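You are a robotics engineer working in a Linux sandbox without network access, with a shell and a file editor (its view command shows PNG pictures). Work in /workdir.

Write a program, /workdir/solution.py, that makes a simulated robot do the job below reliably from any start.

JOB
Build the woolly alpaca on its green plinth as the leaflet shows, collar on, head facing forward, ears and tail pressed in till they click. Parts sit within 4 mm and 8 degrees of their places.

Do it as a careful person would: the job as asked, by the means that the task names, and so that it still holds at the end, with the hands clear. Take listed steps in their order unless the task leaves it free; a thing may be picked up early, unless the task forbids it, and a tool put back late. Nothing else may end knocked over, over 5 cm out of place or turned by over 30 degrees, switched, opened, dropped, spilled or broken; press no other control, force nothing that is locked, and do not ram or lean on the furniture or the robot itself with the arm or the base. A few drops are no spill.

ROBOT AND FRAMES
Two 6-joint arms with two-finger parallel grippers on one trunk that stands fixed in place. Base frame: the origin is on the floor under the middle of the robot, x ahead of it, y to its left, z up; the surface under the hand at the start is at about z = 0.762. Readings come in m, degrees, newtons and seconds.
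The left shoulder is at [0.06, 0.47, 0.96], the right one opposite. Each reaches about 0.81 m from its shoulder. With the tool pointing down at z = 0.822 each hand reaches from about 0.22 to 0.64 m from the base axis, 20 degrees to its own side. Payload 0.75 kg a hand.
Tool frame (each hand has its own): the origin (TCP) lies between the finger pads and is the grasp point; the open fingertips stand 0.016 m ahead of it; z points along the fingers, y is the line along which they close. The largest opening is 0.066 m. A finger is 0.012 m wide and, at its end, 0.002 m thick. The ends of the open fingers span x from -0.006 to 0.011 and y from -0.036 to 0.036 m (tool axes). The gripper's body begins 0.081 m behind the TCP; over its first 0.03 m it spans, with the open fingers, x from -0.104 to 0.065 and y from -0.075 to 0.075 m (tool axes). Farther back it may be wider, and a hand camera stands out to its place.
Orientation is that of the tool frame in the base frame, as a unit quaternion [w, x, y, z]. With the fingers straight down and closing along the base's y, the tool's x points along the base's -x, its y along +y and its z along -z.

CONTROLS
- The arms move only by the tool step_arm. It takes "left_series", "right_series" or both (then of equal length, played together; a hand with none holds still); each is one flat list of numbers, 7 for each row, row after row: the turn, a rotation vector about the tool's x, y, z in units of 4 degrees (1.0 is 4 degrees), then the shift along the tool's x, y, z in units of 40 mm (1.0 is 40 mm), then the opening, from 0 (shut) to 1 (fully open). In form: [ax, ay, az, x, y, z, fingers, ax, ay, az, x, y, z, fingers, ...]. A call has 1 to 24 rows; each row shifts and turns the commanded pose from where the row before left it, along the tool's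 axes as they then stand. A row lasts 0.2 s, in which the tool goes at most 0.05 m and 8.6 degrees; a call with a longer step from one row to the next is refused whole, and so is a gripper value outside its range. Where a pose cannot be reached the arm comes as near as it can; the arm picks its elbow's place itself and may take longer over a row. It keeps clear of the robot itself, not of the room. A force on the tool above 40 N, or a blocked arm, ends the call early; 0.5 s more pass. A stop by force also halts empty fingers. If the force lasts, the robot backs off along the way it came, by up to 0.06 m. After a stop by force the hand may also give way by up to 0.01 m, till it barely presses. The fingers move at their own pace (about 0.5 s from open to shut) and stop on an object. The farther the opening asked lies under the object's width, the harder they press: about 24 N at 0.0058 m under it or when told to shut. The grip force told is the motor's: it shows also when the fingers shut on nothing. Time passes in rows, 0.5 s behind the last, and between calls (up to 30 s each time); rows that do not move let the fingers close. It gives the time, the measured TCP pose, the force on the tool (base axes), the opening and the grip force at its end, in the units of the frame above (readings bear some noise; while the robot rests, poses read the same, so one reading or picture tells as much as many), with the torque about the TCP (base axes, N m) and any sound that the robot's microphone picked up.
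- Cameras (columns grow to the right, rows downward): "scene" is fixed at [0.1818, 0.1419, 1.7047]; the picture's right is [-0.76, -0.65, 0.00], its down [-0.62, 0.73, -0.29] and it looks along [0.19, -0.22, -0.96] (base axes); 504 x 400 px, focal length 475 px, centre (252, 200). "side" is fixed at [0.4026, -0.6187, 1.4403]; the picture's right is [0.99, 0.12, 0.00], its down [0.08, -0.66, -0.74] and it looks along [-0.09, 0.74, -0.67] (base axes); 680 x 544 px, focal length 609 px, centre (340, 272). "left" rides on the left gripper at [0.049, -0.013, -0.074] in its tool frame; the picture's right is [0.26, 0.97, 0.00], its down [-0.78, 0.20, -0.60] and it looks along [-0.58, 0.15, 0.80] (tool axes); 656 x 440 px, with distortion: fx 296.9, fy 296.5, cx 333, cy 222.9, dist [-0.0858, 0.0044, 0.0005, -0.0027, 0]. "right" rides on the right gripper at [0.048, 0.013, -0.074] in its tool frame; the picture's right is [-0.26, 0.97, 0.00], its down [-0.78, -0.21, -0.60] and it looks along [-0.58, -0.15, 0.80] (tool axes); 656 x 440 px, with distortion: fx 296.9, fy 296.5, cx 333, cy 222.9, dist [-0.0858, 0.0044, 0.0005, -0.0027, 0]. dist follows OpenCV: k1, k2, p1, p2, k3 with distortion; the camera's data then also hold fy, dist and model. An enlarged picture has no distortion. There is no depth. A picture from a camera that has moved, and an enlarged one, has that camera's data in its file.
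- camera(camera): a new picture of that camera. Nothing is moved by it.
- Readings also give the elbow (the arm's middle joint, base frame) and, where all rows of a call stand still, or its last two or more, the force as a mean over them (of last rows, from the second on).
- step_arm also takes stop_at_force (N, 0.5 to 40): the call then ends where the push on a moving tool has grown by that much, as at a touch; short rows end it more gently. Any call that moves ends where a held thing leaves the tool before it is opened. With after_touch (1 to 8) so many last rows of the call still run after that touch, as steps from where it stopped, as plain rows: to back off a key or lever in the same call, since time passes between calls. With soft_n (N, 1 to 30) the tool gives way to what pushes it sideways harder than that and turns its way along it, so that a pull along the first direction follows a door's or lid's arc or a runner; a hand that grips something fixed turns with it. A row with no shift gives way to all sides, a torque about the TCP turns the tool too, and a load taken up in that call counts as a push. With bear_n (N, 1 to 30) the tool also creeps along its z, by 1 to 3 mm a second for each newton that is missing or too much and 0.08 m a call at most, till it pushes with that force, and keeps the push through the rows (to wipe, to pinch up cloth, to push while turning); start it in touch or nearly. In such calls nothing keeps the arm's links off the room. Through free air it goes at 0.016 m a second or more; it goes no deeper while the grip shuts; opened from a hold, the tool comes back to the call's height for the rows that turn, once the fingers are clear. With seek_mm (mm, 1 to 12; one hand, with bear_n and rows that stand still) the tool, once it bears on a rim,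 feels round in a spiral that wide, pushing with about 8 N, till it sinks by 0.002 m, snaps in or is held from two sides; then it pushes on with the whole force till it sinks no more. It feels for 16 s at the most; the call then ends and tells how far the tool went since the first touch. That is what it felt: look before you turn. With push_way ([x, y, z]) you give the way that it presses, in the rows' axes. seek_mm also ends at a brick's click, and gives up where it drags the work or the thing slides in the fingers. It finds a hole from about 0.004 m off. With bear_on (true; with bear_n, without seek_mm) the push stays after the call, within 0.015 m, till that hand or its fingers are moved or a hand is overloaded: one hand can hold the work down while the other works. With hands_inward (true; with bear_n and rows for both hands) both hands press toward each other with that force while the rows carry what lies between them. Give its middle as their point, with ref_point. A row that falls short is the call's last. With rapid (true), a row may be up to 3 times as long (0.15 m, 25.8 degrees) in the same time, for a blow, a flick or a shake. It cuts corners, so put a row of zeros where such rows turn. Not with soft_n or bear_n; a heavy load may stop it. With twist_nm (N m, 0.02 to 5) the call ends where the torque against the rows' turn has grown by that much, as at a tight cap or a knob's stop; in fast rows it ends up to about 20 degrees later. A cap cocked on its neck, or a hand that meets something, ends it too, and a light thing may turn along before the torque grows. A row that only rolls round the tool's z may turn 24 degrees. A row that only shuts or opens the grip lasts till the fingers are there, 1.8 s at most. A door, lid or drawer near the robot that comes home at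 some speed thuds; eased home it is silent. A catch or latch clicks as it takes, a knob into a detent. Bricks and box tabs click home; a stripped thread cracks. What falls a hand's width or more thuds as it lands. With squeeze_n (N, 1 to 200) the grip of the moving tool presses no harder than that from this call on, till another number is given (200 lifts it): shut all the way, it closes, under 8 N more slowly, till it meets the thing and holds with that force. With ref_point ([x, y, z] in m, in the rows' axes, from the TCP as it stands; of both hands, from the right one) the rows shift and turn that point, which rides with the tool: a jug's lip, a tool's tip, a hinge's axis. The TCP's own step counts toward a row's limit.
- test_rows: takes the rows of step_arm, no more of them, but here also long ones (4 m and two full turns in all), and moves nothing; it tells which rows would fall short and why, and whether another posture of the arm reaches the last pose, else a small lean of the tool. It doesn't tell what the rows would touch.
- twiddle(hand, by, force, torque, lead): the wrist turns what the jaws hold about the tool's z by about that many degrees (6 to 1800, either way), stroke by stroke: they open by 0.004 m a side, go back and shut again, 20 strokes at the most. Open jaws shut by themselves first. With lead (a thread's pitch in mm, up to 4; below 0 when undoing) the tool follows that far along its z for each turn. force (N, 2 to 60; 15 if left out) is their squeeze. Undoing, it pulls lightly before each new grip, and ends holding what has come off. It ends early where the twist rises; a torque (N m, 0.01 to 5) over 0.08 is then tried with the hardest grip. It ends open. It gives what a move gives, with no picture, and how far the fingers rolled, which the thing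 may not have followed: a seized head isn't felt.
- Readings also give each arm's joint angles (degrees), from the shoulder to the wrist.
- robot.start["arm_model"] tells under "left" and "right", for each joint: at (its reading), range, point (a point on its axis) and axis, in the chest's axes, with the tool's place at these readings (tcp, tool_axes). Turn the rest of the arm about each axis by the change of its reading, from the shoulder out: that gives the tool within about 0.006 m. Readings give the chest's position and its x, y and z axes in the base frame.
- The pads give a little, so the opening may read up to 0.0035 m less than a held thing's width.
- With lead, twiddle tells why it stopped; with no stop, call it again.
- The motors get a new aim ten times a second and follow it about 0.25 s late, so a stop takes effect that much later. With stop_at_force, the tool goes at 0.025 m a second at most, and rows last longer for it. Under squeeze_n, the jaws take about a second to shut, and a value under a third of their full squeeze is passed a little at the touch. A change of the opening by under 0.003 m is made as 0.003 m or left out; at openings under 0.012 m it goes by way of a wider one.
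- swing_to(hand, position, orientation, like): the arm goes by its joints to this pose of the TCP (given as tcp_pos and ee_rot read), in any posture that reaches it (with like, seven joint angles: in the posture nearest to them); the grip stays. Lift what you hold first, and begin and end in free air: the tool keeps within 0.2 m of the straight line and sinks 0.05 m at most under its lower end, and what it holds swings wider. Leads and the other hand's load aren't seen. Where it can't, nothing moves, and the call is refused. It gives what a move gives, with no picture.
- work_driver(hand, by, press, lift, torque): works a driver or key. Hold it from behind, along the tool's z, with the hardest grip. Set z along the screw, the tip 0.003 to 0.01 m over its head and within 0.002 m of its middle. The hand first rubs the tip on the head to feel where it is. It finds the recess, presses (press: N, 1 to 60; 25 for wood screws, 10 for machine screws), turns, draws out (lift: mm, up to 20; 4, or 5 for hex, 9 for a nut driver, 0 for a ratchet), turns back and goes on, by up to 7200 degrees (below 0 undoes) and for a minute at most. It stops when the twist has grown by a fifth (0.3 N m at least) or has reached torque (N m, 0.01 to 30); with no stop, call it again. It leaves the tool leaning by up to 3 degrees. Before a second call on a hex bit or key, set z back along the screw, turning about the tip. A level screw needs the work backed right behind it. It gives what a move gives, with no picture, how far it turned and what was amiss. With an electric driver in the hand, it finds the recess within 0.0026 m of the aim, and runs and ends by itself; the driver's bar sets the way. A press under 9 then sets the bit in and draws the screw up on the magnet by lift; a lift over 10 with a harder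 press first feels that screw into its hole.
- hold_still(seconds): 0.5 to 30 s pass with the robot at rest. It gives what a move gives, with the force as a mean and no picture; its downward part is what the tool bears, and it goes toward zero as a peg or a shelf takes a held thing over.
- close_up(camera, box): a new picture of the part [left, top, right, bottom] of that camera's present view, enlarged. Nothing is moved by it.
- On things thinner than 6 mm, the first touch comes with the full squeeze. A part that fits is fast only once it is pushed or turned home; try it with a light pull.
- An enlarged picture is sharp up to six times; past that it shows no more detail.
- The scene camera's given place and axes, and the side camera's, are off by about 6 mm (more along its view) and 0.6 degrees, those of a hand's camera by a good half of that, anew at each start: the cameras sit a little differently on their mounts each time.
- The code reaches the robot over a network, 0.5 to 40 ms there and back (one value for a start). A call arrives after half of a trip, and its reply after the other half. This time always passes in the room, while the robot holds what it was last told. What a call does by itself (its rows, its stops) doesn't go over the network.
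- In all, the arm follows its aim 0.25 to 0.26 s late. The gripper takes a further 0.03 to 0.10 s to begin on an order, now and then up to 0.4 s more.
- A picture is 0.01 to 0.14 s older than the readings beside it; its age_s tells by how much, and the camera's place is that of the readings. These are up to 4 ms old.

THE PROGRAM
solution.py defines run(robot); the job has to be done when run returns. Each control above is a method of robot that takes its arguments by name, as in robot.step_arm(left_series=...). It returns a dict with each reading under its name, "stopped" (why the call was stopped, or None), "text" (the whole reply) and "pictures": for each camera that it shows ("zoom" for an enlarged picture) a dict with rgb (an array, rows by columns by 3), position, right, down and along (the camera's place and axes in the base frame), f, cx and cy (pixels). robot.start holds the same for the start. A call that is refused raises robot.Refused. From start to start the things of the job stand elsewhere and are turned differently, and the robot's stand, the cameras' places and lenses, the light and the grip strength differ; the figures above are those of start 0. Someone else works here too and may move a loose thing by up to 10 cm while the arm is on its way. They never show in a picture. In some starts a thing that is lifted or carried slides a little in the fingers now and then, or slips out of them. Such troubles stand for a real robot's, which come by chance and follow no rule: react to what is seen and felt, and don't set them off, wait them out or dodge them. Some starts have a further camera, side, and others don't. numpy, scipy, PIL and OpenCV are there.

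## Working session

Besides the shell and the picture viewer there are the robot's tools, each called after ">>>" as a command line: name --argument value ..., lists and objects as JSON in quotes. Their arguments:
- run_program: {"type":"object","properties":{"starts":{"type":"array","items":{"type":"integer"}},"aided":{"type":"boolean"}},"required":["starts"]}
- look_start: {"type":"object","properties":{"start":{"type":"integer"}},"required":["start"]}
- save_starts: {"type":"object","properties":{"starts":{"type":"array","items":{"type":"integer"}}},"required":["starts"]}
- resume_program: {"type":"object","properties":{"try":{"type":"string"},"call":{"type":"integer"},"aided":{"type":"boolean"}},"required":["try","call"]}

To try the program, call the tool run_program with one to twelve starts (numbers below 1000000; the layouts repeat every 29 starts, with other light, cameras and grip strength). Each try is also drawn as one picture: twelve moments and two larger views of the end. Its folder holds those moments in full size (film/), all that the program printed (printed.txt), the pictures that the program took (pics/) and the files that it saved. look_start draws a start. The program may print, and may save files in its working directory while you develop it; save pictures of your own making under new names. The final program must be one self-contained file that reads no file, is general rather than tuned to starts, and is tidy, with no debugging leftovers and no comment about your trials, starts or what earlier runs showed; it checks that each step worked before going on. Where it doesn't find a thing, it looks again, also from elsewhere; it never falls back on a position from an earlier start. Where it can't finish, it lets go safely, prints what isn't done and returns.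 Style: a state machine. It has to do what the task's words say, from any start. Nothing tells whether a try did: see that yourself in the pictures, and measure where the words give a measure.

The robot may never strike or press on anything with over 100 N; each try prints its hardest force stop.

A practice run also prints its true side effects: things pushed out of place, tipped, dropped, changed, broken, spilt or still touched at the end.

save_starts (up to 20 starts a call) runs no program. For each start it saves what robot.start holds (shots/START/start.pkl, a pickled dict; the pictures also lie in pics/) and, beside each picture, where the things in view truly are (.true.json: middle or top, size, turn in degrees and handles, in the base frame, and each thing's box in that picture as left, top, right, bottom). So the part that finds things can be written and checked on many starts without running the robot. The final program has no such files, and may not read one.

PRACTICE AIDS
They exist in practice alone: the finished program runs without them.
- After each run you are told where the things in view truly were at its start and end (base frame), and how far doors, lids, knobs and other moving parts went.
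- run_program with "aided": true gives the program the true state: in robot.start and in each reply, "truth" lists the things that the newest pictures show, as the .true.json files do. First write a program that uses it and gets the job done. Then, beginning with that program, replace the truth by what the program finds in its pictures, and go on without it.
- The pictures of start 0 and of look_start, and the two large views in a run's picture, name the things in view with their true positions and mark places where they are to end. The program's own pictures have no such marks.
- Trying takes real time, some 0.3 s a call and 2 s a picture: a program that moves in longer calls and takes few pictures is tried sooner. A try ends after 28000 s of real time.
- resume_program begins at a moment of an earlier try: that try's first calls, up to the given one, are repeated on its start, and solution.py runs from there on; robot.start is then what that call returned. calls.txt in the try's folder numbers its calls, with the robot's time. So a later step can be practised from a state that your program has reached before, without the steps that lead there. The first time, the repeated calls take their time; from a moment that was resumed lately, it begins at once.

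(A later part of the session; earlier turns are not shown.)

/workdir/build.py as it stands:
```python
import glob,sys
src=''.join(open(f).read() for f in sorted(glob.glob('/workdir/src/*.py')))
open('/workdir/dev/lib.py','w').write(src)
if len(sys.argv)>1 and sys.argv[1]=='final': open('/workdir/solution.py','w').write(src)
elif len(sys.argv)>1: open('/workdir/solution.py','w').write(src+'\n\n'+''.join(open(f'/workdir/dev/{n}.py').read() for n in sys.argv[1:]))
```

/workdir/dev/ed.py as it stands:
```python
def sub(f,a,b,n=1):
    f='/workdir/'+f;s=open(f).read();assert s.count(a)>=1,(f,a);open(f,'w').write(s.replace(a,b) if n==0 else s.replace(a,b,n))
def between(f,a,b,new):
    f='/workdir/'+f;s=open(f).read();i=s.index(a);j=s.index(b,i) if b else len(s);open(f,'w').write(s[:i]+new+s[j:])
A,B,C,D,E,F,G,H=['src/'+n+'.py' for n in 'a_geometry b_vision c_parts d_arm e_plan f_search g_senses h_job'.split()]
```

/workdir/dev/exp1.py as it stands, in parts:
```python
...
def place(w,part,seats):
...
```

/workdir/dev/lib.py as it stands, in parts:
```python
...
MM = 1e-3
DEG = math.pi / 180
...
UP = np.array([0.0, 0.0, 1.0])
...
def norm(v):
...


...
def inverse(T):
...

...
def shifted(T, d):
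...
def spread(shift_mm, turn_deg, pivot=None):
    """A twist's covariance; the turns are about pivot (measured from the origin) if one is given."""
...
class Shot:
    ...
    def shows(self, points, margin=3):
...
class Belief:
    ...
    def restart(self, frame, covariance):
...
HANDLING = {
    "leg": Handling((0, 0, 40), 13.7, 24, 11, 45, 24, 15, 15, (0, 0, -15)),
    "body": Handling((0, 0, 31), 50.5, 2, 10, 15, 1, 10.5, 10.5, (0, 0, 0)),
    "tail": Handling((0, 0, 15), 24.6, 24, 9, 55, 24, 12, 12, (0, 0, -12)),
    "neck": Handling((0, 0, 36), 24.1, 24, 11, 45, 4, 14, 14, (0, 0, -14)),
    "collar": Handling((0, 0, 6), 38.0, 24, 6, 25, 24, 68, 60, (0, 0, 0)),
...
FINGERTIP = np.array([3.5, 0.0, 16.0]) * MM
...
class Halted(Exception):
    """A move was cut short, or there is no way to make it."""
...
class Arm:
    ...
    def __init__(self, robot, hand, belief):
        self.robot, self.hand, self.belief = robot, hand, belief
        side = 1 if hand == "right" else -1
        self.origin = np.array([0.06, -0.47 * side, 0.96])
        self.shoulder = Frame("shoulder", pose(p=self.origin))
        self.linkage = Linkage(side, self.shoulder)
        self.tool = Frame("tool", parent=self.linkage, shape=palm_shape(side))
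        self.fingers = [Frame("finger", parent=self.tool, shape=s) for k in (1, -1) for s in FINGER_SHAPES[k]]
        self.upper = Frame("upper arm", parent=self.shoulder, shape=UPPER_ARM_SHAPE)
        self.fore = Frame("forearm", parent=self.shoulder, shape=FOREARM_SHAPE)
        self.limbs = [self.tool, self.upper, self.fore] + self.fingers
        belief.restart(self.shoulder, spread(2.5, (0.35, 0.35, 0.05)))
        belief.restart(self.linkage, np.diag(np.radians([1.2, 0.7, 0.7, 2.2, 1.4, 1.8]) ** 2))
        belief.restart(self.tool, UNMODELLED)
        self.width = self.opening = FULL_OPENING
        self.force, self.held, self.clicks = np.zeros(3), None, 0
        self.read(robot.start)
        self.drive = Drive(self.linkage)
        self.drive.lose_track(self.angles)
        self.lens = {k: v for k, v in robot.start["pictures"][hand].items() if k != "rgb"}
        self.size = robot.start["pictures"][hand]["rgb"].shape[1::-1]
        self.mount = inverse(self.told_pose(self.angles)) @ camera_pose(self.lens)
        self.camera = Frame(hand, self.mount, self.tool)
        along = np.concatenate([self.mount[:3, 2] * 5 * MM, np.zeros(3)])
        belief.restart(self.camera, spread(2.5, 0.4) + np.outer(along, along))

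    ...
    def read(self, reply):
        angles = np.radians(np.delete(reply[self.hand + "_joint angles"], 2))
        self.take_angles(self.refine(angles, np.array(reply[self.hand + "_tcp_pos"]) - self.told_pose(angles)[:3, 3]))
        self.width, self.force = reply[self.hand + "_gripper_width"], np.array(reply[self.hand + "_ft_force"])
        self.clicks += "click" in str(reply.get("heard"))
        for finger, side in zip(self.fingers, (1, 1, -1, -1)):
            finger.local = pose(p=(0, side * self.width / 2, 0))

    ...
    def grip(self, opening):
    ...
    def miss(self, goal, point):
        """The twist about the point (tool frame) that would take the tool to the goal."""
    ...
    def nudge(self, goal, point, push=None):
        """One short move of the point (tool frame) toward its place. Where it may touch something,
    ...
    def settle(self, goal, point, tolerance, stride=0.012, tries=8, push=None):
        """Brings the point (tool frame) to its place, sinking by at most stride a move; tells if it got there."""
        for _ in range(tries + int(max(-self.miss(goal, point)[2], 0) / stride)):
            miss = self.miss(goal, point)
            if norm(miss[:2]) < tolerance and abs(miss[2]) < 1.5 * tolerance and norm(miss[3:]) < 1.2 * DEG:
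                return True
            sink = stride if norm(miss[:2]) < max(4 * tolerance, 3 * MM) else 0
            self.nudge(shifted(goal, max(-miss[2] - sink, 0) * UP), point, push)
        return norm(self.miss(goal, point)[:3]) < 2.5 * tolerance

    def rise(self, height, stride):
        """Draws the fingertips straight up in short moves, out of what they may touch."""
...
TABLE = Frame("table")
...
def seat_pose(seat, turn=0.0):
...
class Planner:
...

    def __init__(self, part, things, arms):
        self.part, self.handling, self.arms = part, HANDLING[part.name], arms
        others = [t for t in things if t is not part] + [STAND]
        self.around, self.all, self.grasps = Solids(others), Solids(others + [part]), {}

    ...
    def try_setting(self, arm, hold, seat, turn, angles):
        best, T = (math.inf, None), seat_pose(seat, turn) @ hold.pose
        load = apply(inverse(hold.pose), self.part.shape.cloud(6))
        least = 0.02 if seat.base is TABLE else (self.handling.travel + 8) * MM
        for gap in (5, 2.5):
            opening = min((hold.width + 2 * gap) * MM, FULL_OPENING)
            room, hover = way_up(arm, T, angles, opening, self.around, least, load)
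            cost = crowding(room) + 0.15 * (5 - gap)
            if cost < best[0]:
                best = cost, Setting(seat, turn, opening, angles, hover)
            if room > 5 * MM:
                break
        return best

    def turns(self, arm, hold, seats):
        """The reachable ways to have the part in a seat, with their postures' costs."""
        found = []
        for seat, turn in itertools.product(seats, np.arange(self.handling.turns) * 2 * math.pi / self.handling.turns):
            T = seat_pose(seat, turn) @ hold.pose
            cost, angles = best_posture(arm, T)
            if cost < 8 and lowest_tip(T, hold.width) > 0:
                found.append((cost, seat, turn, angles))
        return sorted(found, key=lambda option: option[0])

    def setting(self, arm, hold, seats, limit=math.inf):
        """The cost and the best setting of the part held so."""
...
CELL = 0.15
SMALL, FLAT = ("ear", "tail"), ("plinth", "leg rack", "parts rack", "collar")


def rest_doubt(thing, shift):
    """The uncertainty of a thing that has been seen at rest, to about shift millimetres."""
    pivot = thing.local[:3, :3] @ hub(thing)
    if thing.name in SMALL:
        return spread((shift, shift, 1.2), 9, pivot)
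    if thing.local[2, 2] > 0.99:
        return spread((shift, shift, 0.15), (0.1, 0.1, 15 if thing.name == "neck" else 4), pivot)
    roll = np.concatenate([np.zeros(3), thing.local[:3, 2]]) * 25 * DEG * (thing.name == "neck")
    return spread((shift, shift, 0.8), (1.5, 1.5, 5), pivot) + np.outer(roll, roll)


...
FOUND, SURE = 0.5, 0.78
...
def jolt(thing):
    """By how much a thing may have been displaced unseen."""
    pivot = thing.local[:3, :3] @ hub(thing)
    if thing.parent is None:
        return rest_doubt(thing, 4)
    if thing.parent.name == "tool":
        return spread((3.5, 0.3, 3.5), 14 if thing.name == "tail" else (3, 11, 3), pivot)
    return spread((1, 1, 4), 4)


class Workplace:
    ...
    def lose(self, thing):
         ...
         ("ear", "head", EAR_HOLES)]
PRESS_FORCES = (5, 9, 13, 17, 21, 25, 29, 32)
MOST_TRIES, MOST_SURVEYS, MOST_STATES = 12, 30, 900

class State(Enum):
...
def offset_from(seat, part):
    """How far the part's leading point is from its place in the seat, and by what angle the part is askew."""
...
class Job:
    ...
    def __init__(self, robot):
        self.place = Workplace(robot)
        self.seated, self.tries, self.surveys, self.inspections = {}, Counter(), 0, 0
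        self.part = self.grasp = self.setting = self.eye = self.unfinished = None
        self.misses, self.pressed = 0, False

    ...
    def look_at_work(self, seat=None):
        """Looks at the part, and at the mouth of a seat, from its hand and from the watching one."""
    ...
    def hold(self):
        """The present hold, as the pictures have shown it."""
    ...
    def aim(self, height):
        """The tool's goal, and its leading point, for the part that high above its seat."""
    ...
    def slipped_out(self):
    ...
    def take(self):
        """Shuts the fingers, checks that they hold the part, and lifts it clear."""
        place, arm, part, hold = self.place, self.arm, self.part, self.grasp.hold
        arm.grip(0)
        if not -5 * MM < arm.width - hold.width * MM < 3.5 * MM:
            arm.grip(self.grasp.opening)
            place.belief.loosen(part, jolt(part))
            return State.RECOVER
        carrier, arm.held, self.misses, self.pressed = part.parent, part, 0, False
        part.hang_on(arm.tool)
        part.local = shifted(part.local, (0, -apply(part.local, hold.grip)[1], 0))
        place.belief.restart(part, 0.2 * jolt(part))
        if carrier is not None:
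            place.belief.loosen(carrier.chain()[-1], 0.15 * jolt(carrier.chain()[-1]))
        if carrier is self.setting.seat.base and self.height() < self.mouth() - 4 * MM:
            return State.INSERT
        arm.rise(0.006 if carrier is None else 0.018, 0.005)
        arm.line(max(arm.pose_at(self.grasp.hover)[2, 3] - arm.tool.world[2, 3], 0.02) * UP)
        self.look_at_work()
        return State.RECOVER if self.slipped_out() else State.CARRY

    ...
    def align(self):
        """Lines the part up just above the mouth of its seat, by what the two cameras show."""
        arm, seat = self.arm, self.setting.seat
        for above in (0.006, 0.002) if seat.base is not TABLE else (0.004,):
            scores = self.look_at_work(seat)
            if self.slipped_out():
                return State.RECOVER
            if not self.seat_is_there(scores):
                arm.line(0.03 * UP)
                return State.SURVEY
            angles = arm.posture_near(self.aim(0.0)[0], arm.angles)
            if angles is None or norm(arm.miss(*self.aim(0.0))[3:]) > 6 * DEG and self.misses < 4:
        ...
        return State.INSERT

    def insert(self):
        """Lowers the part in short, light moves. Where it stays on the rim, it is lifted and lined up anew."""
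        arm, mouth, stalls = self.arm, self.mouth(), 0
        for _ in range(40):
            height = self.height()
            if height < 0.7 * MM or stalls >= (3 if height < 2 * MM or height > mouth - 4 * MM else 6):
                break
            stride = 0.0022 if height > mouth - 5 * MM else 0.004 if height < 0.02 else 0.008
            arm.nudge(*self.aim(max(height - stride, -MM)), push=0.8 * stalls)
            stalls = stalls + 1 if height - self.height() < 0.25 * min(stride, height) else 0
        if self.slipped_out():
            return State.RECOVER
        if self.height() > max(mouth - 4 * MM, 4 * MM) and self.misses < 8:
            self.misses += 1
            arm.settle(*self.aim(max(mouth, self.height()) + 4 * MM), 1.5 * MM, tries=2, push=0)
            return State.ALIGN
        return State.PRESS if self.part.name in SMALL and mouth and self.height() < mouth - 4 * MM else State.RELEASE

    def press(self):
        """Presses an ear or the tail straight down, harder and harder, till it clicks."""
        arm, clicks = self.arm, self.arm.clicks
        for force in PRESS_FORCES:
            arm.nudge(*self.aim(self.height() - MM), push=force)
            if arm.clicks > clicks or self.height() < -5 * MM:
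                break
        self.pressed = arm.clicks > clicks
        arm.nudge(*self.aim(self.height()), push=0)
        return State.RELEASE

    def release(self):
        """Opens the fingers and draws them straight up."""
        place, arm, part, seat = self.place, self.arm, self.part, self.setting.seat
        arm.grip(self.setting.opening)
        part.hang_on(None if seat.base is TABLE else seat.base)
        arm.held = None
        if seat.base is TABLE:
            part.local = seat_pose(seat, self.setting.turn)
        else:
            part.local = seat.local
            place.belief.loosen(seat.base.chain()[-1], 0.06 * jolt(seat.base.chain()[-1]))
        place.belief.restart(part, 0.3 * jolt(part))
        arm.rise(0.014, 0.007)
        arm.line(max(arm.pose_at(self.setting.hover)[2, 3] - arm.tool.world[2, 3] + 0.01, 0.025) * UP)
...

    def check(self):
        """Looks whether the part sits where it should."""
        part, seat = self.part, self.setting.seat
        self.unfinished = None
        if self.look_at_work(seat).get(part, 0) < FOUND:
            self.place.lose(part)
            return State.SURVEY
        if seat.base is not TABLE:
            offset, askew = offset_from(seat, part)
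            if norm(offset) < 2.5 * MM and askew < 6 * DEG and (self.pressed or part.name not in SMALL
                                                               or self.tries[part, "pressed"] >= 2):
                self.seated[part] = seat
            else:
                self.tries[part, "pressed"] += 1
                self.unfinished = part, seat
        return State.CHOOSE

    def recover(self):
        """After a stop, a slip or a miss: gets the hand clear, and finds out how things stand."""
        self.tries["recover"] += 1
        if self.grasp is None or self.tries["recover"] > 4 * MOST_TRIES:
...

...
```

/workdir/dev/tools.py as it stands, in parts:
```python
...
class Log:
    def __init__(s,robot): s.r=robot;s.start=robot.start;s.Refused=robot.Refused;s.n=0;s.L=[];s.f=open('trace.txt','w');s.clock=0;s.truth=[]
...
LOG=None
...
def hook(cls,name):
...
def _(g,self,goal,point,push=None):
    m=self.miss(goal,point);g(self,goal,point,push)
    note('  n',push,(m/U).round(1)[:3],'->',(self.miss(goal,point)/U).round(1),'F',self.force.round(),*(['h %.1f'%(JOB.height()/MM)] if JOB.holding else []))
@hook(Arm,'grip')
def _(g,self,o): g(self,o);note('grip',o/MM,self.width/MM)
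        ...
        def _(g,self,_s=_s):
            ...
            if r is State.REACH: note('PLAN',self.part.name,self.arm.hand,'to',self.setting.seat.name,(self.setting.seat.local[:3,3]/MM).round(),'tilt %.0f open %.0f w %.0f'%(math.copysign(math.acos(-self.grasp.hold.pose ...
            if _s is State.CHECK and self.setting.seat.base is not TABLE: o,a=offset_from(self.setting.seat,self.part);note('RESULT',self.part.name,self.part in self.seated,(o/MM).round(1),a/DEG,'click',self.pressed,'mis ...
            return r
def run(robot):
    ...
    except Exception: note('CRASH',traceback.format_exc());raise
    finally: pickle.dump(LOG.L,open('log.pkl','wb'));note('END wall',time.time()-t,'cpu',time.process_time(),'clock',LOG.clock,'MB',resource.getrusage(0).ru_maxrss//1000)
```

View /workdir/m.png

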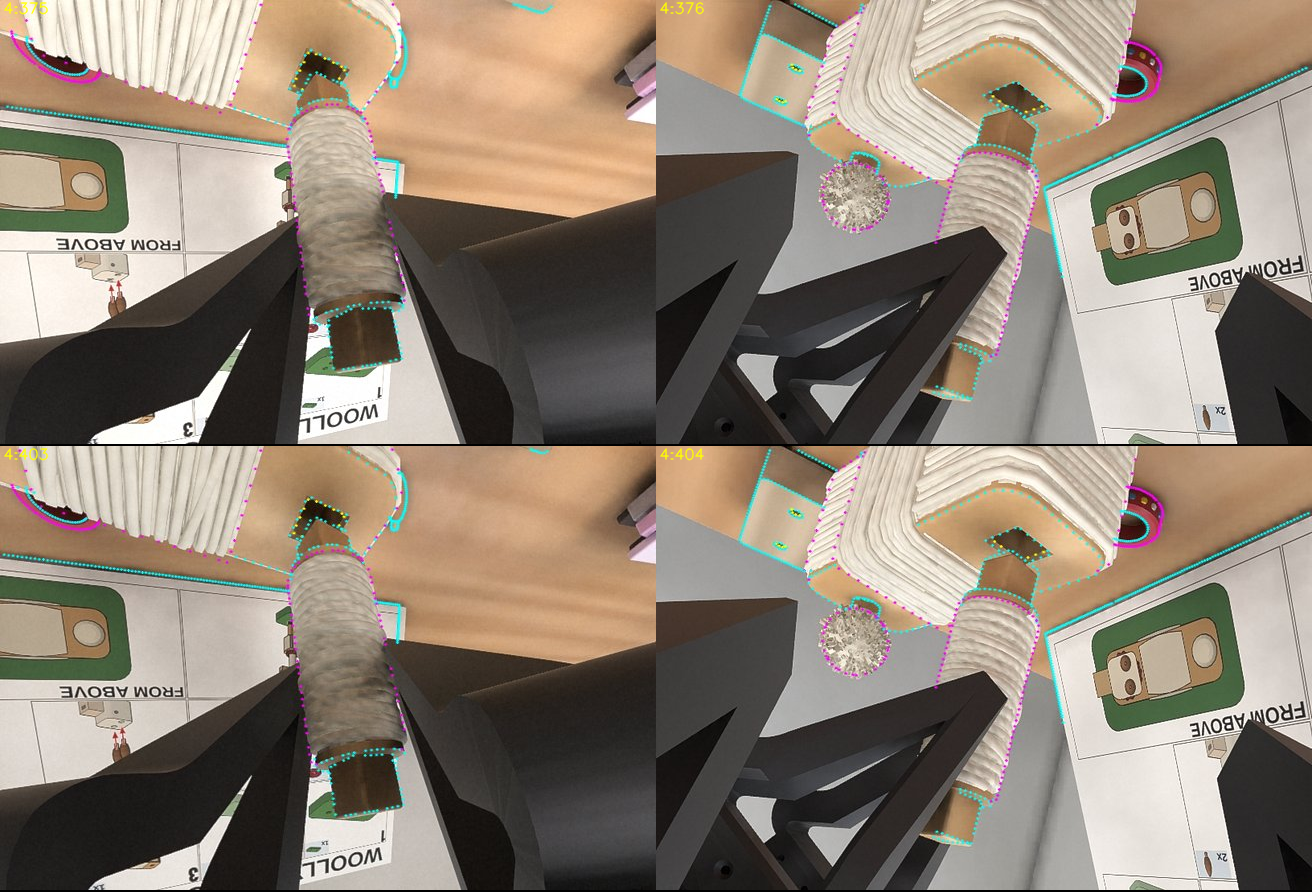

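```bash
cd /workdir; awk -F'[][]' '($2>=585 && $2<=648) || ($2>=104 && $2<=130)' runs/014_start19/trace.txt | cut -c1-150; grep -h -B2 -A1 "REPLY snap" runs/014_start*/trace.txt | cut -c1-120
```

```text
[105] study [104, 105] *plinth=0.92 ear=0.13 ear=0.35 *leg=0.83 [-0.2 -0.  -0.   0.  -0.  -0. ] [ 0.3  0.   0.1  0.  -0.2  0. ] 0.1s
[106]   n None [  0.7  -0.4 -12. ] -> [-0.3 -0.4 -1.6 -0.1  0.2 -0.2] F [-0. -1. -0.] h 65.9
[107]   n None [ -0.3  -0.4 -12. ] -> [ 0.2 -0.5 -1.6 -0.2  0.1 -0.1] F [ 1. -1.  2.] h 55.5
[108]   n None [  0.2  -0.5 -12. ] -> [ 0.6 -0.  -0.9 -0.1 -0.1 -0.1] F [ 0. -1.  2.] h 44.4
[109]   n None [  0.6  -0.  -12. ] -> [ 0.9 -0.2  0.6 -0.  -0.2 -0.2] F [-0. -0.  1.] h 31.8
[110]   n None [  0.9  -0.2 -10.8] -> [ 1.1 -0.4  0.8 -0.  -0.1 -0.1] F [ 0. -1.  2.] h 20.2
[110] settle True 5 [  0.7  -0.4 -55.3] -> [ 1.1 -0.4  0.8 -0.  -0.1 -0.1]
[112] study [111, 112] *plinth=0.93 ear=0.49 ear=0.48 *leg=0.86 [-0. -0. -0.  0. -0. -0.] [ 0.1  0.3 -0.3  0.1  0.1  0.2] 0.1s
[113]   n None [ 1.2 -0.7 -2.4] -> [ 0.7 -0.6  2.  -0.5 -0.2 -0.1] F [-4.  5. -1.] h 15.0
[114]   n None [ 0.7 -0.6  2. ] -> [ 0.3 -0.3  1.8 -0.5 -0.2 -0.2] F [ 1. -1. -3.] h 15.2
[115]   n None [ 0.3 -0.3  1.8] -> [-0.   0.1  0.3 -0.4 -0.1 -0.2] F [ 4. -5. -3.] h 16.7
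[115] settle True 3 [ 1.2 -0.7 -2.4] -> [-0.   0.1  0.3 -0.4 -0.1 -0.2]
[115] == INSERT
[116]   n 0.00 [-0.   0.1 -2.2] -> [-0.6  1.4  0.6 -0.1  0.  -0.2] F [-2.  3.  6.] h 13.9
[117]   n 0.00 [-0.6  1.4 -2.2] -> [-1.   1.4 -1.9 -0.2  0.2 -0.2] F [-3.  4.  7.] h 13.6
[118]   n 0.80 [-1.   1.4 -2.2] -> [-1.1  1.3 -1.9 -0.1  0.4 -0.1] F [ 2. -5.  2.] h 13.3
[119]   n 1.60 [-1.1  1.3 -2.2] -> [-1.2  1.3 -2.2 -0.   0.6 -0. ] F [ 3. -3. -0.] h 13.3
[120]   n 0 [-1.2  1.3  5.7] -> [-0.5  0.6  1.  -0.3  0.4 -0.2] F [ 0.  0. -2.] h 18.0
[120] settle True 1 [-1.2  1.3  5.7] -> [-0.5  0.6  1.  -0.3  0.4 -0.2]
[120] == ALIGN
[122] study [121, 122] *plinth=0.94 ear=0.40 ear=0.45 *leg=0.85 [ 0. -0. -0.  0. -0. -0.] [-0.3  0.7 -0.5  0.9  0.7  0.2] 0.3s
[123]   n None [-0.2 -0.1  3.8] -> [-0.3  0.3  0.  -0.2  0.2 -0. ] F [ 4. -6. -1.] h 21.0
[123] settle True 1 [-0.2 -0.1  3.8] -> [-0.3  0.3  0.  -0.2  0.2 -0. ]
[125] study [124, 125] *plinth=0.94 ear=0.24 ear=0.37 *leg=0.87 [ 0. -0. -0.  0. -0. -0.] [-0.2  0.1  0.4  0.1  0.   0.3] 0.2s
[126]   n None [-0.2  0.3 -3.8] -> [ 0.4 -0.8  2.2 -0.5 -0.1 -0.3] F [-1.  0.  2.] h 14.8
[127]   n None [ 0.4 -0.8  2.2] -> [-0.1 -0.1  1.8 -0.2  0.2 -0.3] F [ 3. -6. -2.] h 15.2
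[128]   n None [-0.1 -0.1  1.8] -> [-0.3 -0.1  1.2 -0.2  0.2 -0.3] F [ 3. -4. -2.] h 15.8
[129]   n None [-0.3 -0.1  1.2] -> [-0.5  1.5  1.2  0.3  0.4 -0.3] F [ 2. -3. -1.] h 15.8
[130]   n None [-0.5  1.5  1.2] -> [ 0.  -0.2  0.2 -0.1  0.3 -0.3] F [ 1. -2. -3.] h 16.8
[130] settle True 5 [-0.2  0.3 -3.8] -> [ 0.  -0.2  0.2 -0.1  0.3 -0.3]
[130] == INSERT
[586] study [585, 586] *ear=0.86 [-0.  0.  0.  0. -0. -0.] [-0.2  0.5 -0.1 -0.7  1.1  0. ] 0.1s
[587]   n None [  1.2  -1.5 -12. ] -> [-1.  -0.9 -2.7  0.1 -0.3  0. ] F [3. 6. 1.] h 23.2
[588]   n None [-1.  -0.9 -7.2] -> [ 0.1 -1.6 -3.4 -0.  -0.  -0.2] F [4. 5. 1.] h 19.4
[589]   n None [ 0.1 -1.6 -3.4] -> [-0.  -0.7 -1.8 -0.1  0.  -0. ] F [ 3.  4. -0.] h 17.8
[590]   n None [-0.  -0.7 -1.8] -> [-0.6  0.5 -0.5 -0.1 -0.6 -0.5] F [-0. -1.  0.] h 16.5
[590] settle True 4 [  1.2  -1.5 -16.5] -> [-0.6  0.5 -0.5 -0.1 -0.6 -0.5]
[592] study [591, 592] *ear=0.89 [-0.  0.  0.  0. -0.  0.] [-0.2  0.1  0.   0.1  0.  -0.1] 0.1s
[593]   n None [-0.7  0.8 -4.5] -> [-1.6  0.   1.8 -0.  -0.3 -0. ] F [ 1. -0.  2.] h 10.2
[594]   n None [-1.6  0.   1.8] -> [-1.2 -0.2  2.   0.1 -0.2 -0.4] F [1. 3. 0.] h 10.0
[595]   n None [-1.2 -0.2  2. ] -> [-1.1 -0.2  1.8  0.1 -0.3 -0.4] F [ 2.  2. -1.] h 10.2
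[596]   n None [-1.1 -0.2  1.8] -> [-1.  -0.2  1.7  0.1 -0.3 -0.4] F [ 4.  5. -0.] h 10.3
[597]   n None [-1.  -0.2  1.7] -> [-0.9 -0.2  1.5  0.1 -0.2 -0.4] F [ 3.  5. -1.] h 10.5
[598]   n None [-0.9 -0.2  1.5] -> [-0.8 -0.3  1.5  0.1 -0.2 -0.5] F [ 3.  5. -1.] h 10.5
[599]   n None [-0.8 -0.3  1.5] -> [-0.7 -0.3  1.3  0.1 -0.2 -0.5] F [ 3.  5. -1.] h 10.7
[600]   n None [-0.7 -0.3  1.3] -> [-0.7 -0.3  1.2  0.1 -0.2 -0.5] F [ 4.  5. -2.] h 10.8
[600] settle True 8 [-0.7  0.8 -4.5] -> [-0.7 -0.3  1.2  0.1 -0.2 -0.5]
[600] == INSERT
[601]   n 0.00 [-0.7 -0.3 -2.2] -> [ 0.3 -0.4  1.   0.  -0.2 -0.7] F [-1.  0.  1.] h 7.7
[602]   n 0.00 [ 0.3 -0.4 -2.2] -> [ 0.1 -0.4 -0.2 -0.1 -0.1 -0.4] F [0. 0. 2.] h 5.7
[603]   n 0.00 [ 0.1 -0.4 -2.2] -> [ 0.7 -0.5 -0.4  0.  -0.3 -0.5] F [-2. -2.  1.] h 3.8
[604]   n 0.00 [ 0.7 -0.5 -4. ] -> [-0.2 -0.9 -1.7 -0.2 -0.1 -0.4] F [ 1. -0.  3.] h 1.5
[605]   n 0.00 [-0.2 -0.9 -2.5] -> [-0.1 -0.6 -2.1 -0.1 -0.1 -0.5] F [-2. -2.  5.] h 1.1
[606]   n 0.00 [-0.1 -0.6 -2.1] -> [-0.1 -0.6 -2.2 -0.1 -0.1 -0.5] F [-1. -1.  3.] h 1.2
[607]   n 0.80 [-0.1 -0.6 -2.2] -> [-0.  -0.6 -2.2 -0.1 -0.2 -0.6] F [-2. -1.  5.] h 1.2
[608]   n 1.60 [-0.  -0.6 -2.2] -> [-0.2 -0.4 -2.   0.1 -0.  -0.6] F [-1. -0.  7.] h 1.0
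[608] == PRESS
[609]   n 5 [-0.2 -0.4 -1. ] -> [-0.2 -0.3 -1.2  0.2 -0.  -0.8] F [2. 3. 5.] h 1.2
[610]   n 9 [-0.2 -0.3 -1. ] -> [ 0.1  0.6 -0.6  0.2  0.1 -1. ] F [2. 4. 9.] h 0.8
[611]   n 13 [ 0.1  0.6 -1. ] -> [ 1.   2.2 -0.5  0.2 -0.5 -0.6] F [ 2.  1. 11.] h 0.3
[612]   n 17 [ 1.   2.2 -1. ] -> [-0.5  2.7  6.   0.3 -0.8  0.4] F [ 1. -1. 14.] h -6.7
[613]   n 0 [-0.5  2.7  0. ] -> [ 0.1 -0.8 -1.1 -0.4  0.  -0.4] F [ 0. -0.  4.] h -5.6
[613] == RELEASE
[614] grip 22.40 22.10
[615]   n 0 [0. 0. 7.] -> [-0.5 -0.2 -0.7 -0.5  0.6 -0.4] F [ 2.  6. -1.]
[616]   n 0 [-0.5 -0.2  6.3] -> [ 0.5  0.4  0.7  0.2 -0.  -0.3] F [ 1.  1. -2.]
[617] == CHECK
[619] study [618, 619] *ear=0.97 [-0.   0.8  0.   0.  -0.   0.3] [-0.3  1.1  1.6  0.7  0.4  0.1] 0.1s
[619] RESULT ear False [0.3 0.2 1.5] 0.69 click False misses 0
[619] == CHOOSE
[619] PLAN ear left to ear [ -5. -10.  32.] tilt 75 open 34 w 12 0.1s
[619] == REACH
[621] travel left [ 44.  15. 107. -11. -18.   8.] err [ 0.2 -0.1 -0.   0.4  0.2 -0.3] 0.0s
[622] study [622] *ear=0.84 [ 0.2 -0.2 -0.2  0.1  0.1 -0.1] 0.0s
[623]   n None [  1.9   0.4 -12. ] -> [ 1.3 -1.8 -2.  -0.1  0.3 -0.2] F [ 1. -0.  2.]
[624]   n None [  1.3  -1.8 -10.7] -> [-0.1 -0.9  0.1 -0.5 -0.  -0.2] F [-3.  2.  1.]
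[624] settle True 2 [  1.9   0.4 -20.6] -> [-0.1 -0.9  0.1 -0.5 -0.  -0.2]
[625] study [625] *ear=0.87 [ 0.   0.1  0.   0.1  0.1 -0.1] 0.0s
[626]   n None [-0.2 -0.4 -5.5] -> [-0.4  1.3 -1.4 -0.1  0.2  0. ] F [1. 0. 1.]
[627]   n None [-0.4  1.3 -1.4] -> [ 0.4 -0.7  2.6 -1.1 -0.4  0.2] F [ 0. -0. -3.]
[628]   n None [ 0.4 -0.7  2.6] -> [ 0.4  0.2  0.2 -0.4 -0.3  0.3] F [-0.  1.  0.]
[628] settle True 3 [-0.2 -0.4 -5.5] -> [ 0.4  0.2  0.2 -0.4 -0.3  0.3]
[629]   n 0 [ 0.4  0.2 -4. ] -> [-1.6 -0.5  0.2 -0.2  0.3 -0.2] F [ 0. -0.  2.]
[630]   n 0 [-1.6 -0.5 -1.6] -> [-0.1  0.3  0.1 -0.1 -0.4  0.3] F [-0. -0. -1.]
[630] settle True 2 [ 0.4  0.2 -5.8] -> [-0.1  0.3  0.1 -0.1 -0.4  0.3]
[630] == TAKE
[631] grip 0.00 10.50
[631] == INSERT
[632]   n 0.00 [-0.5 -0.8 -2.3] -> [-1.5 -0.2 -2.3  0.2  0.3  0.1] F [ 0. -0.  4.] h 1.3
[633]   n 0.80 [-1.5 -0.2 -2.3] -> [-1.5 -0.2 -2.   0.   0.1  0.1] F [-0.  1.  3.] h 1.0
[634]   n 0.00 [-1.5 -0.2 -2. ] -> [-1.5 -0.  -2.2  0.1 -0.1 -0. ] F [ 1. -0.  2.] h 1.2
[635]   n 0.80 [-1.5 -0.  -2.2] -> [-1.5 -0.  -2.   0.1 -0.2 -0. ] F [-1.  1.  4.] h 1.0
[636]   n 1.60 [-1.5 -0.  -2. ] -> [-1.5  0.1 -2.2 -0.2 -0.3 -0.1] F [1. 0. 2.] h 1.2
[636] == PRESS
[637]   n 5 [-1.5  0.1 -1. ] -> [-1.4  0.1 -0.6  0.4  0.2 -0. ] F [ 1. -1.  9.] h 0.8
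[638]   n 9 [-1.4  0.1 -1. ] -> [-1.1 -0.2 -0.7  0.2  0.2  0.1] F [-0. -0. 10.] h 0.5
[639]   n 13 [-1.1 -0.2 -1. ] -> [-0.7 -1.1 -1.1 -0.1 -0.2  0.1] F [ 2. -2. 12.] h 0.6
[640]   n 17 [-0.7 -1.1 -1. ] -> [ 0.3 -2.5  1.2 -0.6 -0.3  0.1] F [ 2. -1. 12.] h -1.6
[641] REPLY snap None
[641]   n 21 [ 0.3 -2.5 -1. ] -> [ 0.9 -3.   2.2 -0.6 -0.3 -0.5] F [ 2. -1. 20.] h -4.7
[642]   n 25 [ 0.9 -3.  -1. ] -> [ 0.7 -2.9 -0.7 -0.4 -0.4 -0.3] F [-1.  0. 25.] h -5.0
[643]   n 0 [ 0.7 -2.9  0. ] -> [-1.6  1.3 -0.8  0.3  0.1  0.1] F [-3.  4.  1.] h -4.2
[643] == RELEASE
[644] grip 22.40 22.10
[645]   n 0 [0. 0. 7.] -> [-0.2 -0.5  0.3  0.4  0.4 -0.1] F [ 2. -1. -2.]
[646]   n 0 [-0.2 -0.5  7. ] -> [-0.5 -0.8 -0.4  0.2  0.3 -0.2] F [ 0.  0. -3.]
[647] == CHECK
[648] study [648] *ear=0.94 [ 0.1  0.3  0.  -0.  -0.   0.1] [ 0.   0.4  0.2 -0.4 -0.7  0. ] 0.0s
[648] RESULT ear False [ 0.  -0.1  0.2] 0.81 click False misses 0
[648] == CHOOSE
[648] PLAN ear left to ear [ -5. -10.  32.] tilt 75 open 34 w 12 0.1s
[648] == REACH
[302]   n 9 [ 0.3  0.1 -1. ] -> [ 0.9  0.9 -0.8  0.1 -0.3 -0.6] F [2. 2. 7.] h 1.2
[303]   n 13 [ 0.9  0.9 -1. ] -> [ 0.6  0.6 -0.7  0.  -0.3 -0.1] F [ 1.  1. 12.] h 1.0
[304] REPLY snap None
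[304]   n 17 [ 0.6  0.6 -1. ] -> [ 0.7  1.1  0.2  0.2 -0.5 -0.1] F [-1. -1. 17.] h -0.2
--
[639]   n 13 [-1.1 -0.2 -1. ] -> [-0.7 -1.1 -1.1 -0.1 -0.2  0.1] F [ 2. -2. 12.] h 0.6
[640]   n 17 [-0.7 -1.1 -1. ] -> [ 0.3 -2.5  1.2 -0.6 -0.3  0.1] F [ 2. -1. 12.] h -1.6
[641] REPLY snap None
[641]   n 21 [ 0.3 -2.5 -1. ] -> [ 0.9 -3.   2.2 -0.6 -0.3 -0.5] F [ 2. -1. 20.] h -4.7
--
[707]   n 9 [ 0.1 -0.7 -1. ] -> [ 0.9 -0.8 -0.6  0.1 -0.2  0.6] F [ 1.  0. 11.] h 0.9
[708]   n 13 [ 0.9 -0.8 -1. ] -> [ 1.3 -0.7 -0.9  0.1 -0.5  0.3] F [ 1.  3. 12.] h 0.8
[709] REPLY snap None
[709]   n 17 [ 1.3 -0.7 -1. ] -> [ 1.9 -0.7  0.6  0.3 -0.9 -0. ] F [ 2.  2. 13.] h -0.8
--
[291]   n 9 [-0.5  0.1 -1. ] -> [-0.3  0.2 -1.   0.4 -0.4  0.3] F [1. 0. 9.] h 1.7
[292]   n 13 [-0.3  0.2 -1. ] -> [-0.3  0.4 -0.9  0.6 -0.5  0.4] F [ 1.  1. 12.] h 1.5
[293] REPLY snap None
[293]   n 17 [-0.3  0.4 -1. ] -> [-0.5  0.5  0.   0.1 -0.3  0.5] F [-0. -0. 18.] h 0.5
--
[694]   n 9 [ 0.   0.2 -1. ] -> [ 0.4 -0.5 -0.6 -0.7 -0.3  0.1] F [ 1. -1.  7.] h 0.7
[695]   n 13 [ 0.4 -0.5 -1. ] -> [ 0.4 -0.7  0.6 -0.9 -0.4  0.1] F [-1.  0. 15.] h -0.9
[696] REPLY snap None
[696]   n 17 [ 0.4 -0.7 -1. ] -> [ 0.3 -0.5  3.  -1.  -0.6  0. ] F [ 1. -1. 16.] h -5.0
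--
[798]   n 13 [ 0.3  0.3 -1. ] -> [ 0.5  0.5 -0.9  0.1 -0.2  0.4] F [-0.  0. 10.] h 0.6
[799]   n 17 [ 0.5  0.5 -1. ] -> [ 1.2  0.7 -0.8 -0.2 -0.3  0.2] F [ 1.  6. 12.] h 0.4
[800] REPLY snap None
[800]   n 21 [ 1.2  0.7 -1. ] -> [ 2.1 -0.6  7.2  0.6 -0.5 -0.2] F [-0.  2. 17.] h -7.8
```

```bash
cd /workdir; cat > /tmp/e1.py <<'E'
exec(open('/workdir/dev/ed.py').read())
sub(D,'self.force, self.held, self.clicks = np.zeros(3), None, 0','self.force, self.held, self.clicked = np.zeros(3), None, False')
sub(D,'''        self.clicks += "click" in str(reply.get("heard"))''','''        self.clicked |= any(sound in str(reply.get("heard")) for sound in ("click", "snap"))''')
sub(D,'''            self.nudge(shifted(goal, max(-miss[2] - sink, 0) * UP), point, push)
''','''            self.nudge(shifted(goal, max(-miss[2] - sink, 0) * UP), point, push)
            if min(sink, -miss[2]) > 7 * MM and self.miss(goal, point)[2] - miss[2] < 1.5 * MM:
                raise Halted("something is in the way")
''')
# spin of round parts is not estimated
sub(F,'''def rest_doubt(thing, shift):''','''def without_spin(thing, covariance):
    """The covariance, less the turn of a round part about its own axis, which no picture shows."""
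    axis = np.concatenate([np.zeros(3), thing.local[:3, 2]]) * (thing.name in ROUND)
    keep = np.eye(6) - np.outer(axis, axis)
    return keep @ covariance @ keep


def rest_doubt(thing, shift):''')
sub(F,'''SMALL, FLAT = ("ear", "tail"), ("plinth", "leg rack", "parts rack", "collar")''','''SMALL, ROUND = ("ear", "tail"), ("ear", "tail", "leg", "collar")
FLAT = ("plinth", "leg rack", "parts rack", "collar")''')
sub(F,'return spread((shift, shift, 1.2), 9, pivot)','return without_spin(thing, spread((shift, shift, 1.2), 9, pivot))')
sub(G,'''return spread((3.5, 0.3, 3.5), 14 if thing.name == "tail" else (3, 11, 3), pivot)''','''return without_spin(thing, spread((3.5, 0.3, 3.5), 14 if thing.name == "tail" else (3, 11, 3), pivot))''')
# planner: some give once the part is in the hand
sub(E,'''    def __init__(self, part, things, arms):
        self.part, self.handling, self.arms = part, HANDLING[part.name], arms
''','''    def __init__(self, part, things, arms):
        self.part, self.handling, self.arms = part, HANDLING[part.name], arms
        self.give = 2.5 * MM * UP * any(arm.held is part for arm in arms)
''')
sub(E,'best, T = (math.inf, None), seat_pose(seat, turn) @ hold.pose','best, T = (math.inf, None), shifted(seat_pose(seat, turn) @ hold.pose, self.give)')
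sub(E,'''            T = seat_pose(seat, turn) @ hold.pose
''','''            T = shifted(seat_pose(seat, turn) @ hold.pose, self.give)
''')
sub(H,'self.misses, self.pressed = 0, False','self.misses = 0')
sub(H,'carrier, arm.held, self.misses, self.pressed = part.parent, part, 0, False','carrier, arm.held, arm.clicked, self.misses = part.parent, part, False, 0')
sub(H,'for above in (0.006, 0.002) if','for above in (0.007, 0.003) if')
between(H,'    def insert(self):','    def release(self):','''    def insert(self):
        """Lowers the part in short, light moves, and wriggles it where it sticks.
        Where it stays on the rim, it is lifted and lined up anew."""
        arm, mouth, stalls = self.arm, self.mouth(), 0
        for _ in range(50):
            height, turn = self.height(), self.setting.turn
            on_rim = height > mouth - 2 * MM
            if height < 0.7 * MM or stalls >= (3 if height < 2.5 * MM or on_rim else len(WRIGGLES)):
                break
            stride = 0.0022 if height > mouth - 5 * MM else 0.004 if height < 0.02 else 0.008
            self.setting = self.setting._replace(turn=turn + WRIGGLES[stalls] * DEG * (height > 2.5 * MM and not on_rim))
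            arm.nudge(*self.aim(max(height - stride, -MM)), push=min(0.8 * stalls, 3))
            stalls = stalls + 1 if height - self.height() < 0.25 * min(stride, height) else 0
        if self.slipped_out():
            return State.RECOVER
        if self.height() > max(mouth - 4 * MM, 4 * MM) and self.misses < 8:
            self.misses += 1
            arm.settle(*self.aim(max(mouth, self.height()) + 4 * MM), 1.5 * MM, tries=2, push=0)
            return State.ALIGN
        return State.PRESS if self.part.name in SMALL and mouth and self.height() < mouth - 4 * MM else State.RELEASE

    def press(self):
        """Presses an ear or the tail straight down, harder and harder, till it clicks.
        An ear is first taken by its tapering tip, where the fingers cannot slide down it."""
        arm, part = self.arm, self.part
        if part.name == "ear":
            standing, higher = part.world, shifted(arm.tool.world, EAR_TIP_RISE * UP)
            arm.grip(self.setting.opening)
            arm.rise(EAR_TIP_RISE - 2 * MM, 0.008)
            arm.settle(higher, FINGERTIP, 0.8 * MM, tries=5)
            arm.grip(0)
            part.local = inverse(arm.tool.world) @ standing
        for force in PRESS_FORCES:
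            if arm.clicked or self.height() < -9 * MM:
                break
            arm.nudge(*self.aim(self.height() - MM), push=force)
        arm.nudge(*self.aim(self.height()), push=0)
        return State.RELEASE

''')
sub(H,'PRESS_FORCES = (5, 9, 13, 17, 21, 25, 29, 32)\n','PRESS_FORCES = (6, 11, 15, 18, 21, 24, 27, 30)\nWRIGGLES = (0, 0, 2.5, -5, 7.5, -10, 5)\nEAR_TIP_RISE = 16 * MM\n')
sub(H,'place.belief.restart(part, 0.3 * jolt(part))\n        arm.rise','place.belief.restart(part, (0.01 if arm.clicked else 0.3) * jolt(part))\n        arm.rise')
between(H,'    def check(self):','    def recover(self):','''    def check(self):
        """Looks whether the part sits where it should; an ear or the tail has to have clicked, too."""
        part, seat, clicked = self.part, self.setting.seat, self.arm.clicked and self.part.name in SMALL
        self.unfinished = None
        score = self.look_at_work(seat).get(part, 0)
        if clicked and seat.base is not TABLE:
            self.seated[part], part.local = seat, seat.local
        elif score < FOUND - 0.1 * (part.name == "tail"):
            self.place.lose(part)
            return State.SURVEY
        elif seat.base is not TABLE:
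            offset, askew = offset_from(seat, part)
            if norm(offset) < 2.5 * MM and askew < 6 * DEG and (part.name not in SMALL or self.tries[part, "set"] >= 3):
                self.seated[part] = seat
            else:
                self.tries[part, "set"] += 1
                self.unfinished = part, seat
        return State.CHOOSE

''')
sub('dev/tools.py',"'click',self.pressed","'click',self.arm.clicked")
sub('dev/tools.py',"""    m=self.miss(goal,point);g(self,goal,point,push)
""","""    m=self.miss(goal,point);b=self.angles;c=self.drive.command;tr=self.drive.trim;g(self,goal,point,push);NUD.append((LOG.n,self.hand,push,b,c,tr,STEP[0],self.angles,self.force))
""")
sub('dev/tools.py',"@hook(Arm,'grip')","""NUD=[];STEP=[0]
@hook(Drive,'best_step')
def _(g,*a): STEP[0]=g(*a);return STEP[0]
@hook(Arm,'grip')""")
sub('dev/tools.py',"finally: pickle","finally: pickle.dump(NUD,open('nud.pkl','wb'));pickle")
E
python3 /tmp/e1.py; python3 build.py tools; cat > dev/s.sh <<'E'
#!/bin/bash
# summary of a run:  s.sh 015 [pattern]
for d in $(ls -d /workdir/runs/$1_start* | sort -V); do python3 - $d <<'P'
import sys,re
d=sys.argv[1];o=[]
for l in open(d+'/trace.txt'):
    m=re.match(r'\[(\d+)\] (.*)',l)
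    if not m: o.append(l.strip()[:150]);continue
    n,t=m.groups();w=t.split()
    if w[0]=='PLAN': o.append('|%s %s%s%s'%(n,w[1],w[2][0].upper(),'>T' if w[4]=='table' else ''))
    elif w[0]=='RESULT': o.append(('ok' if w[2]=='True' else 'BAD')+('' if w[-1]=='0' else 'm'+w[-1]))
    elif w[0]=='==' and w[1] in('SURVEY','RECOVER','GIVE_UP','INSPECT') and n!='0': o.append(w[1][:4]+n)
    elif w[0] in('HALTED','REFUSED','CRASH'): o.append(t[:70])
    elif w[0]=='REPLY': o.append(w[1] if w[2]=='None' else t[:80])
    elif w[0]=='locate' and 'False' in t: o.append('no-'+w[1])
    elif w[0]=='END': o.append('END%s w%d c%d'%(n,float(w[2]),float(w[4])))
print(d.split('/')[-1],' '.join(o))
P
cat $d/printed.txt | head -3
done
E
chmod +x dev/s.sh; dev/s.sh 014
```

```text
014_start4 |41 legR ok |85 legL ok |127 legL ok |165 legL ok |210 bodyL ok |243 tailR |246 tailR snap BADm1 |305 tailR BAD |327 tailR ok |352 neckR okm8 |510 collarR RECO519 SURV523 |538 collarR |568 collarR ok |616 headL ok |656 earL snap BAD |705 earL BAD |728 earL ok |750 earR snap BAD |808 earL BAD |828 earL ok INSP850 END856 w1021 c74
014_start19 |42 legL ok |85 legL okm1 |142 legL ok |181 legL ok |223 bodyL ok |268 tailR snap BAD |316 tailR BAD |339 tailR BAD |373 tailR ok |396 neckR ok |446 collarR>T |473 collarL ok |518 headR ok |566 earR BAD |619 earL snap BAD |648 earL ok |671 earR snap BAD |717 earL BAD |739 earL ok INSP766 END772 w920 c65
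```

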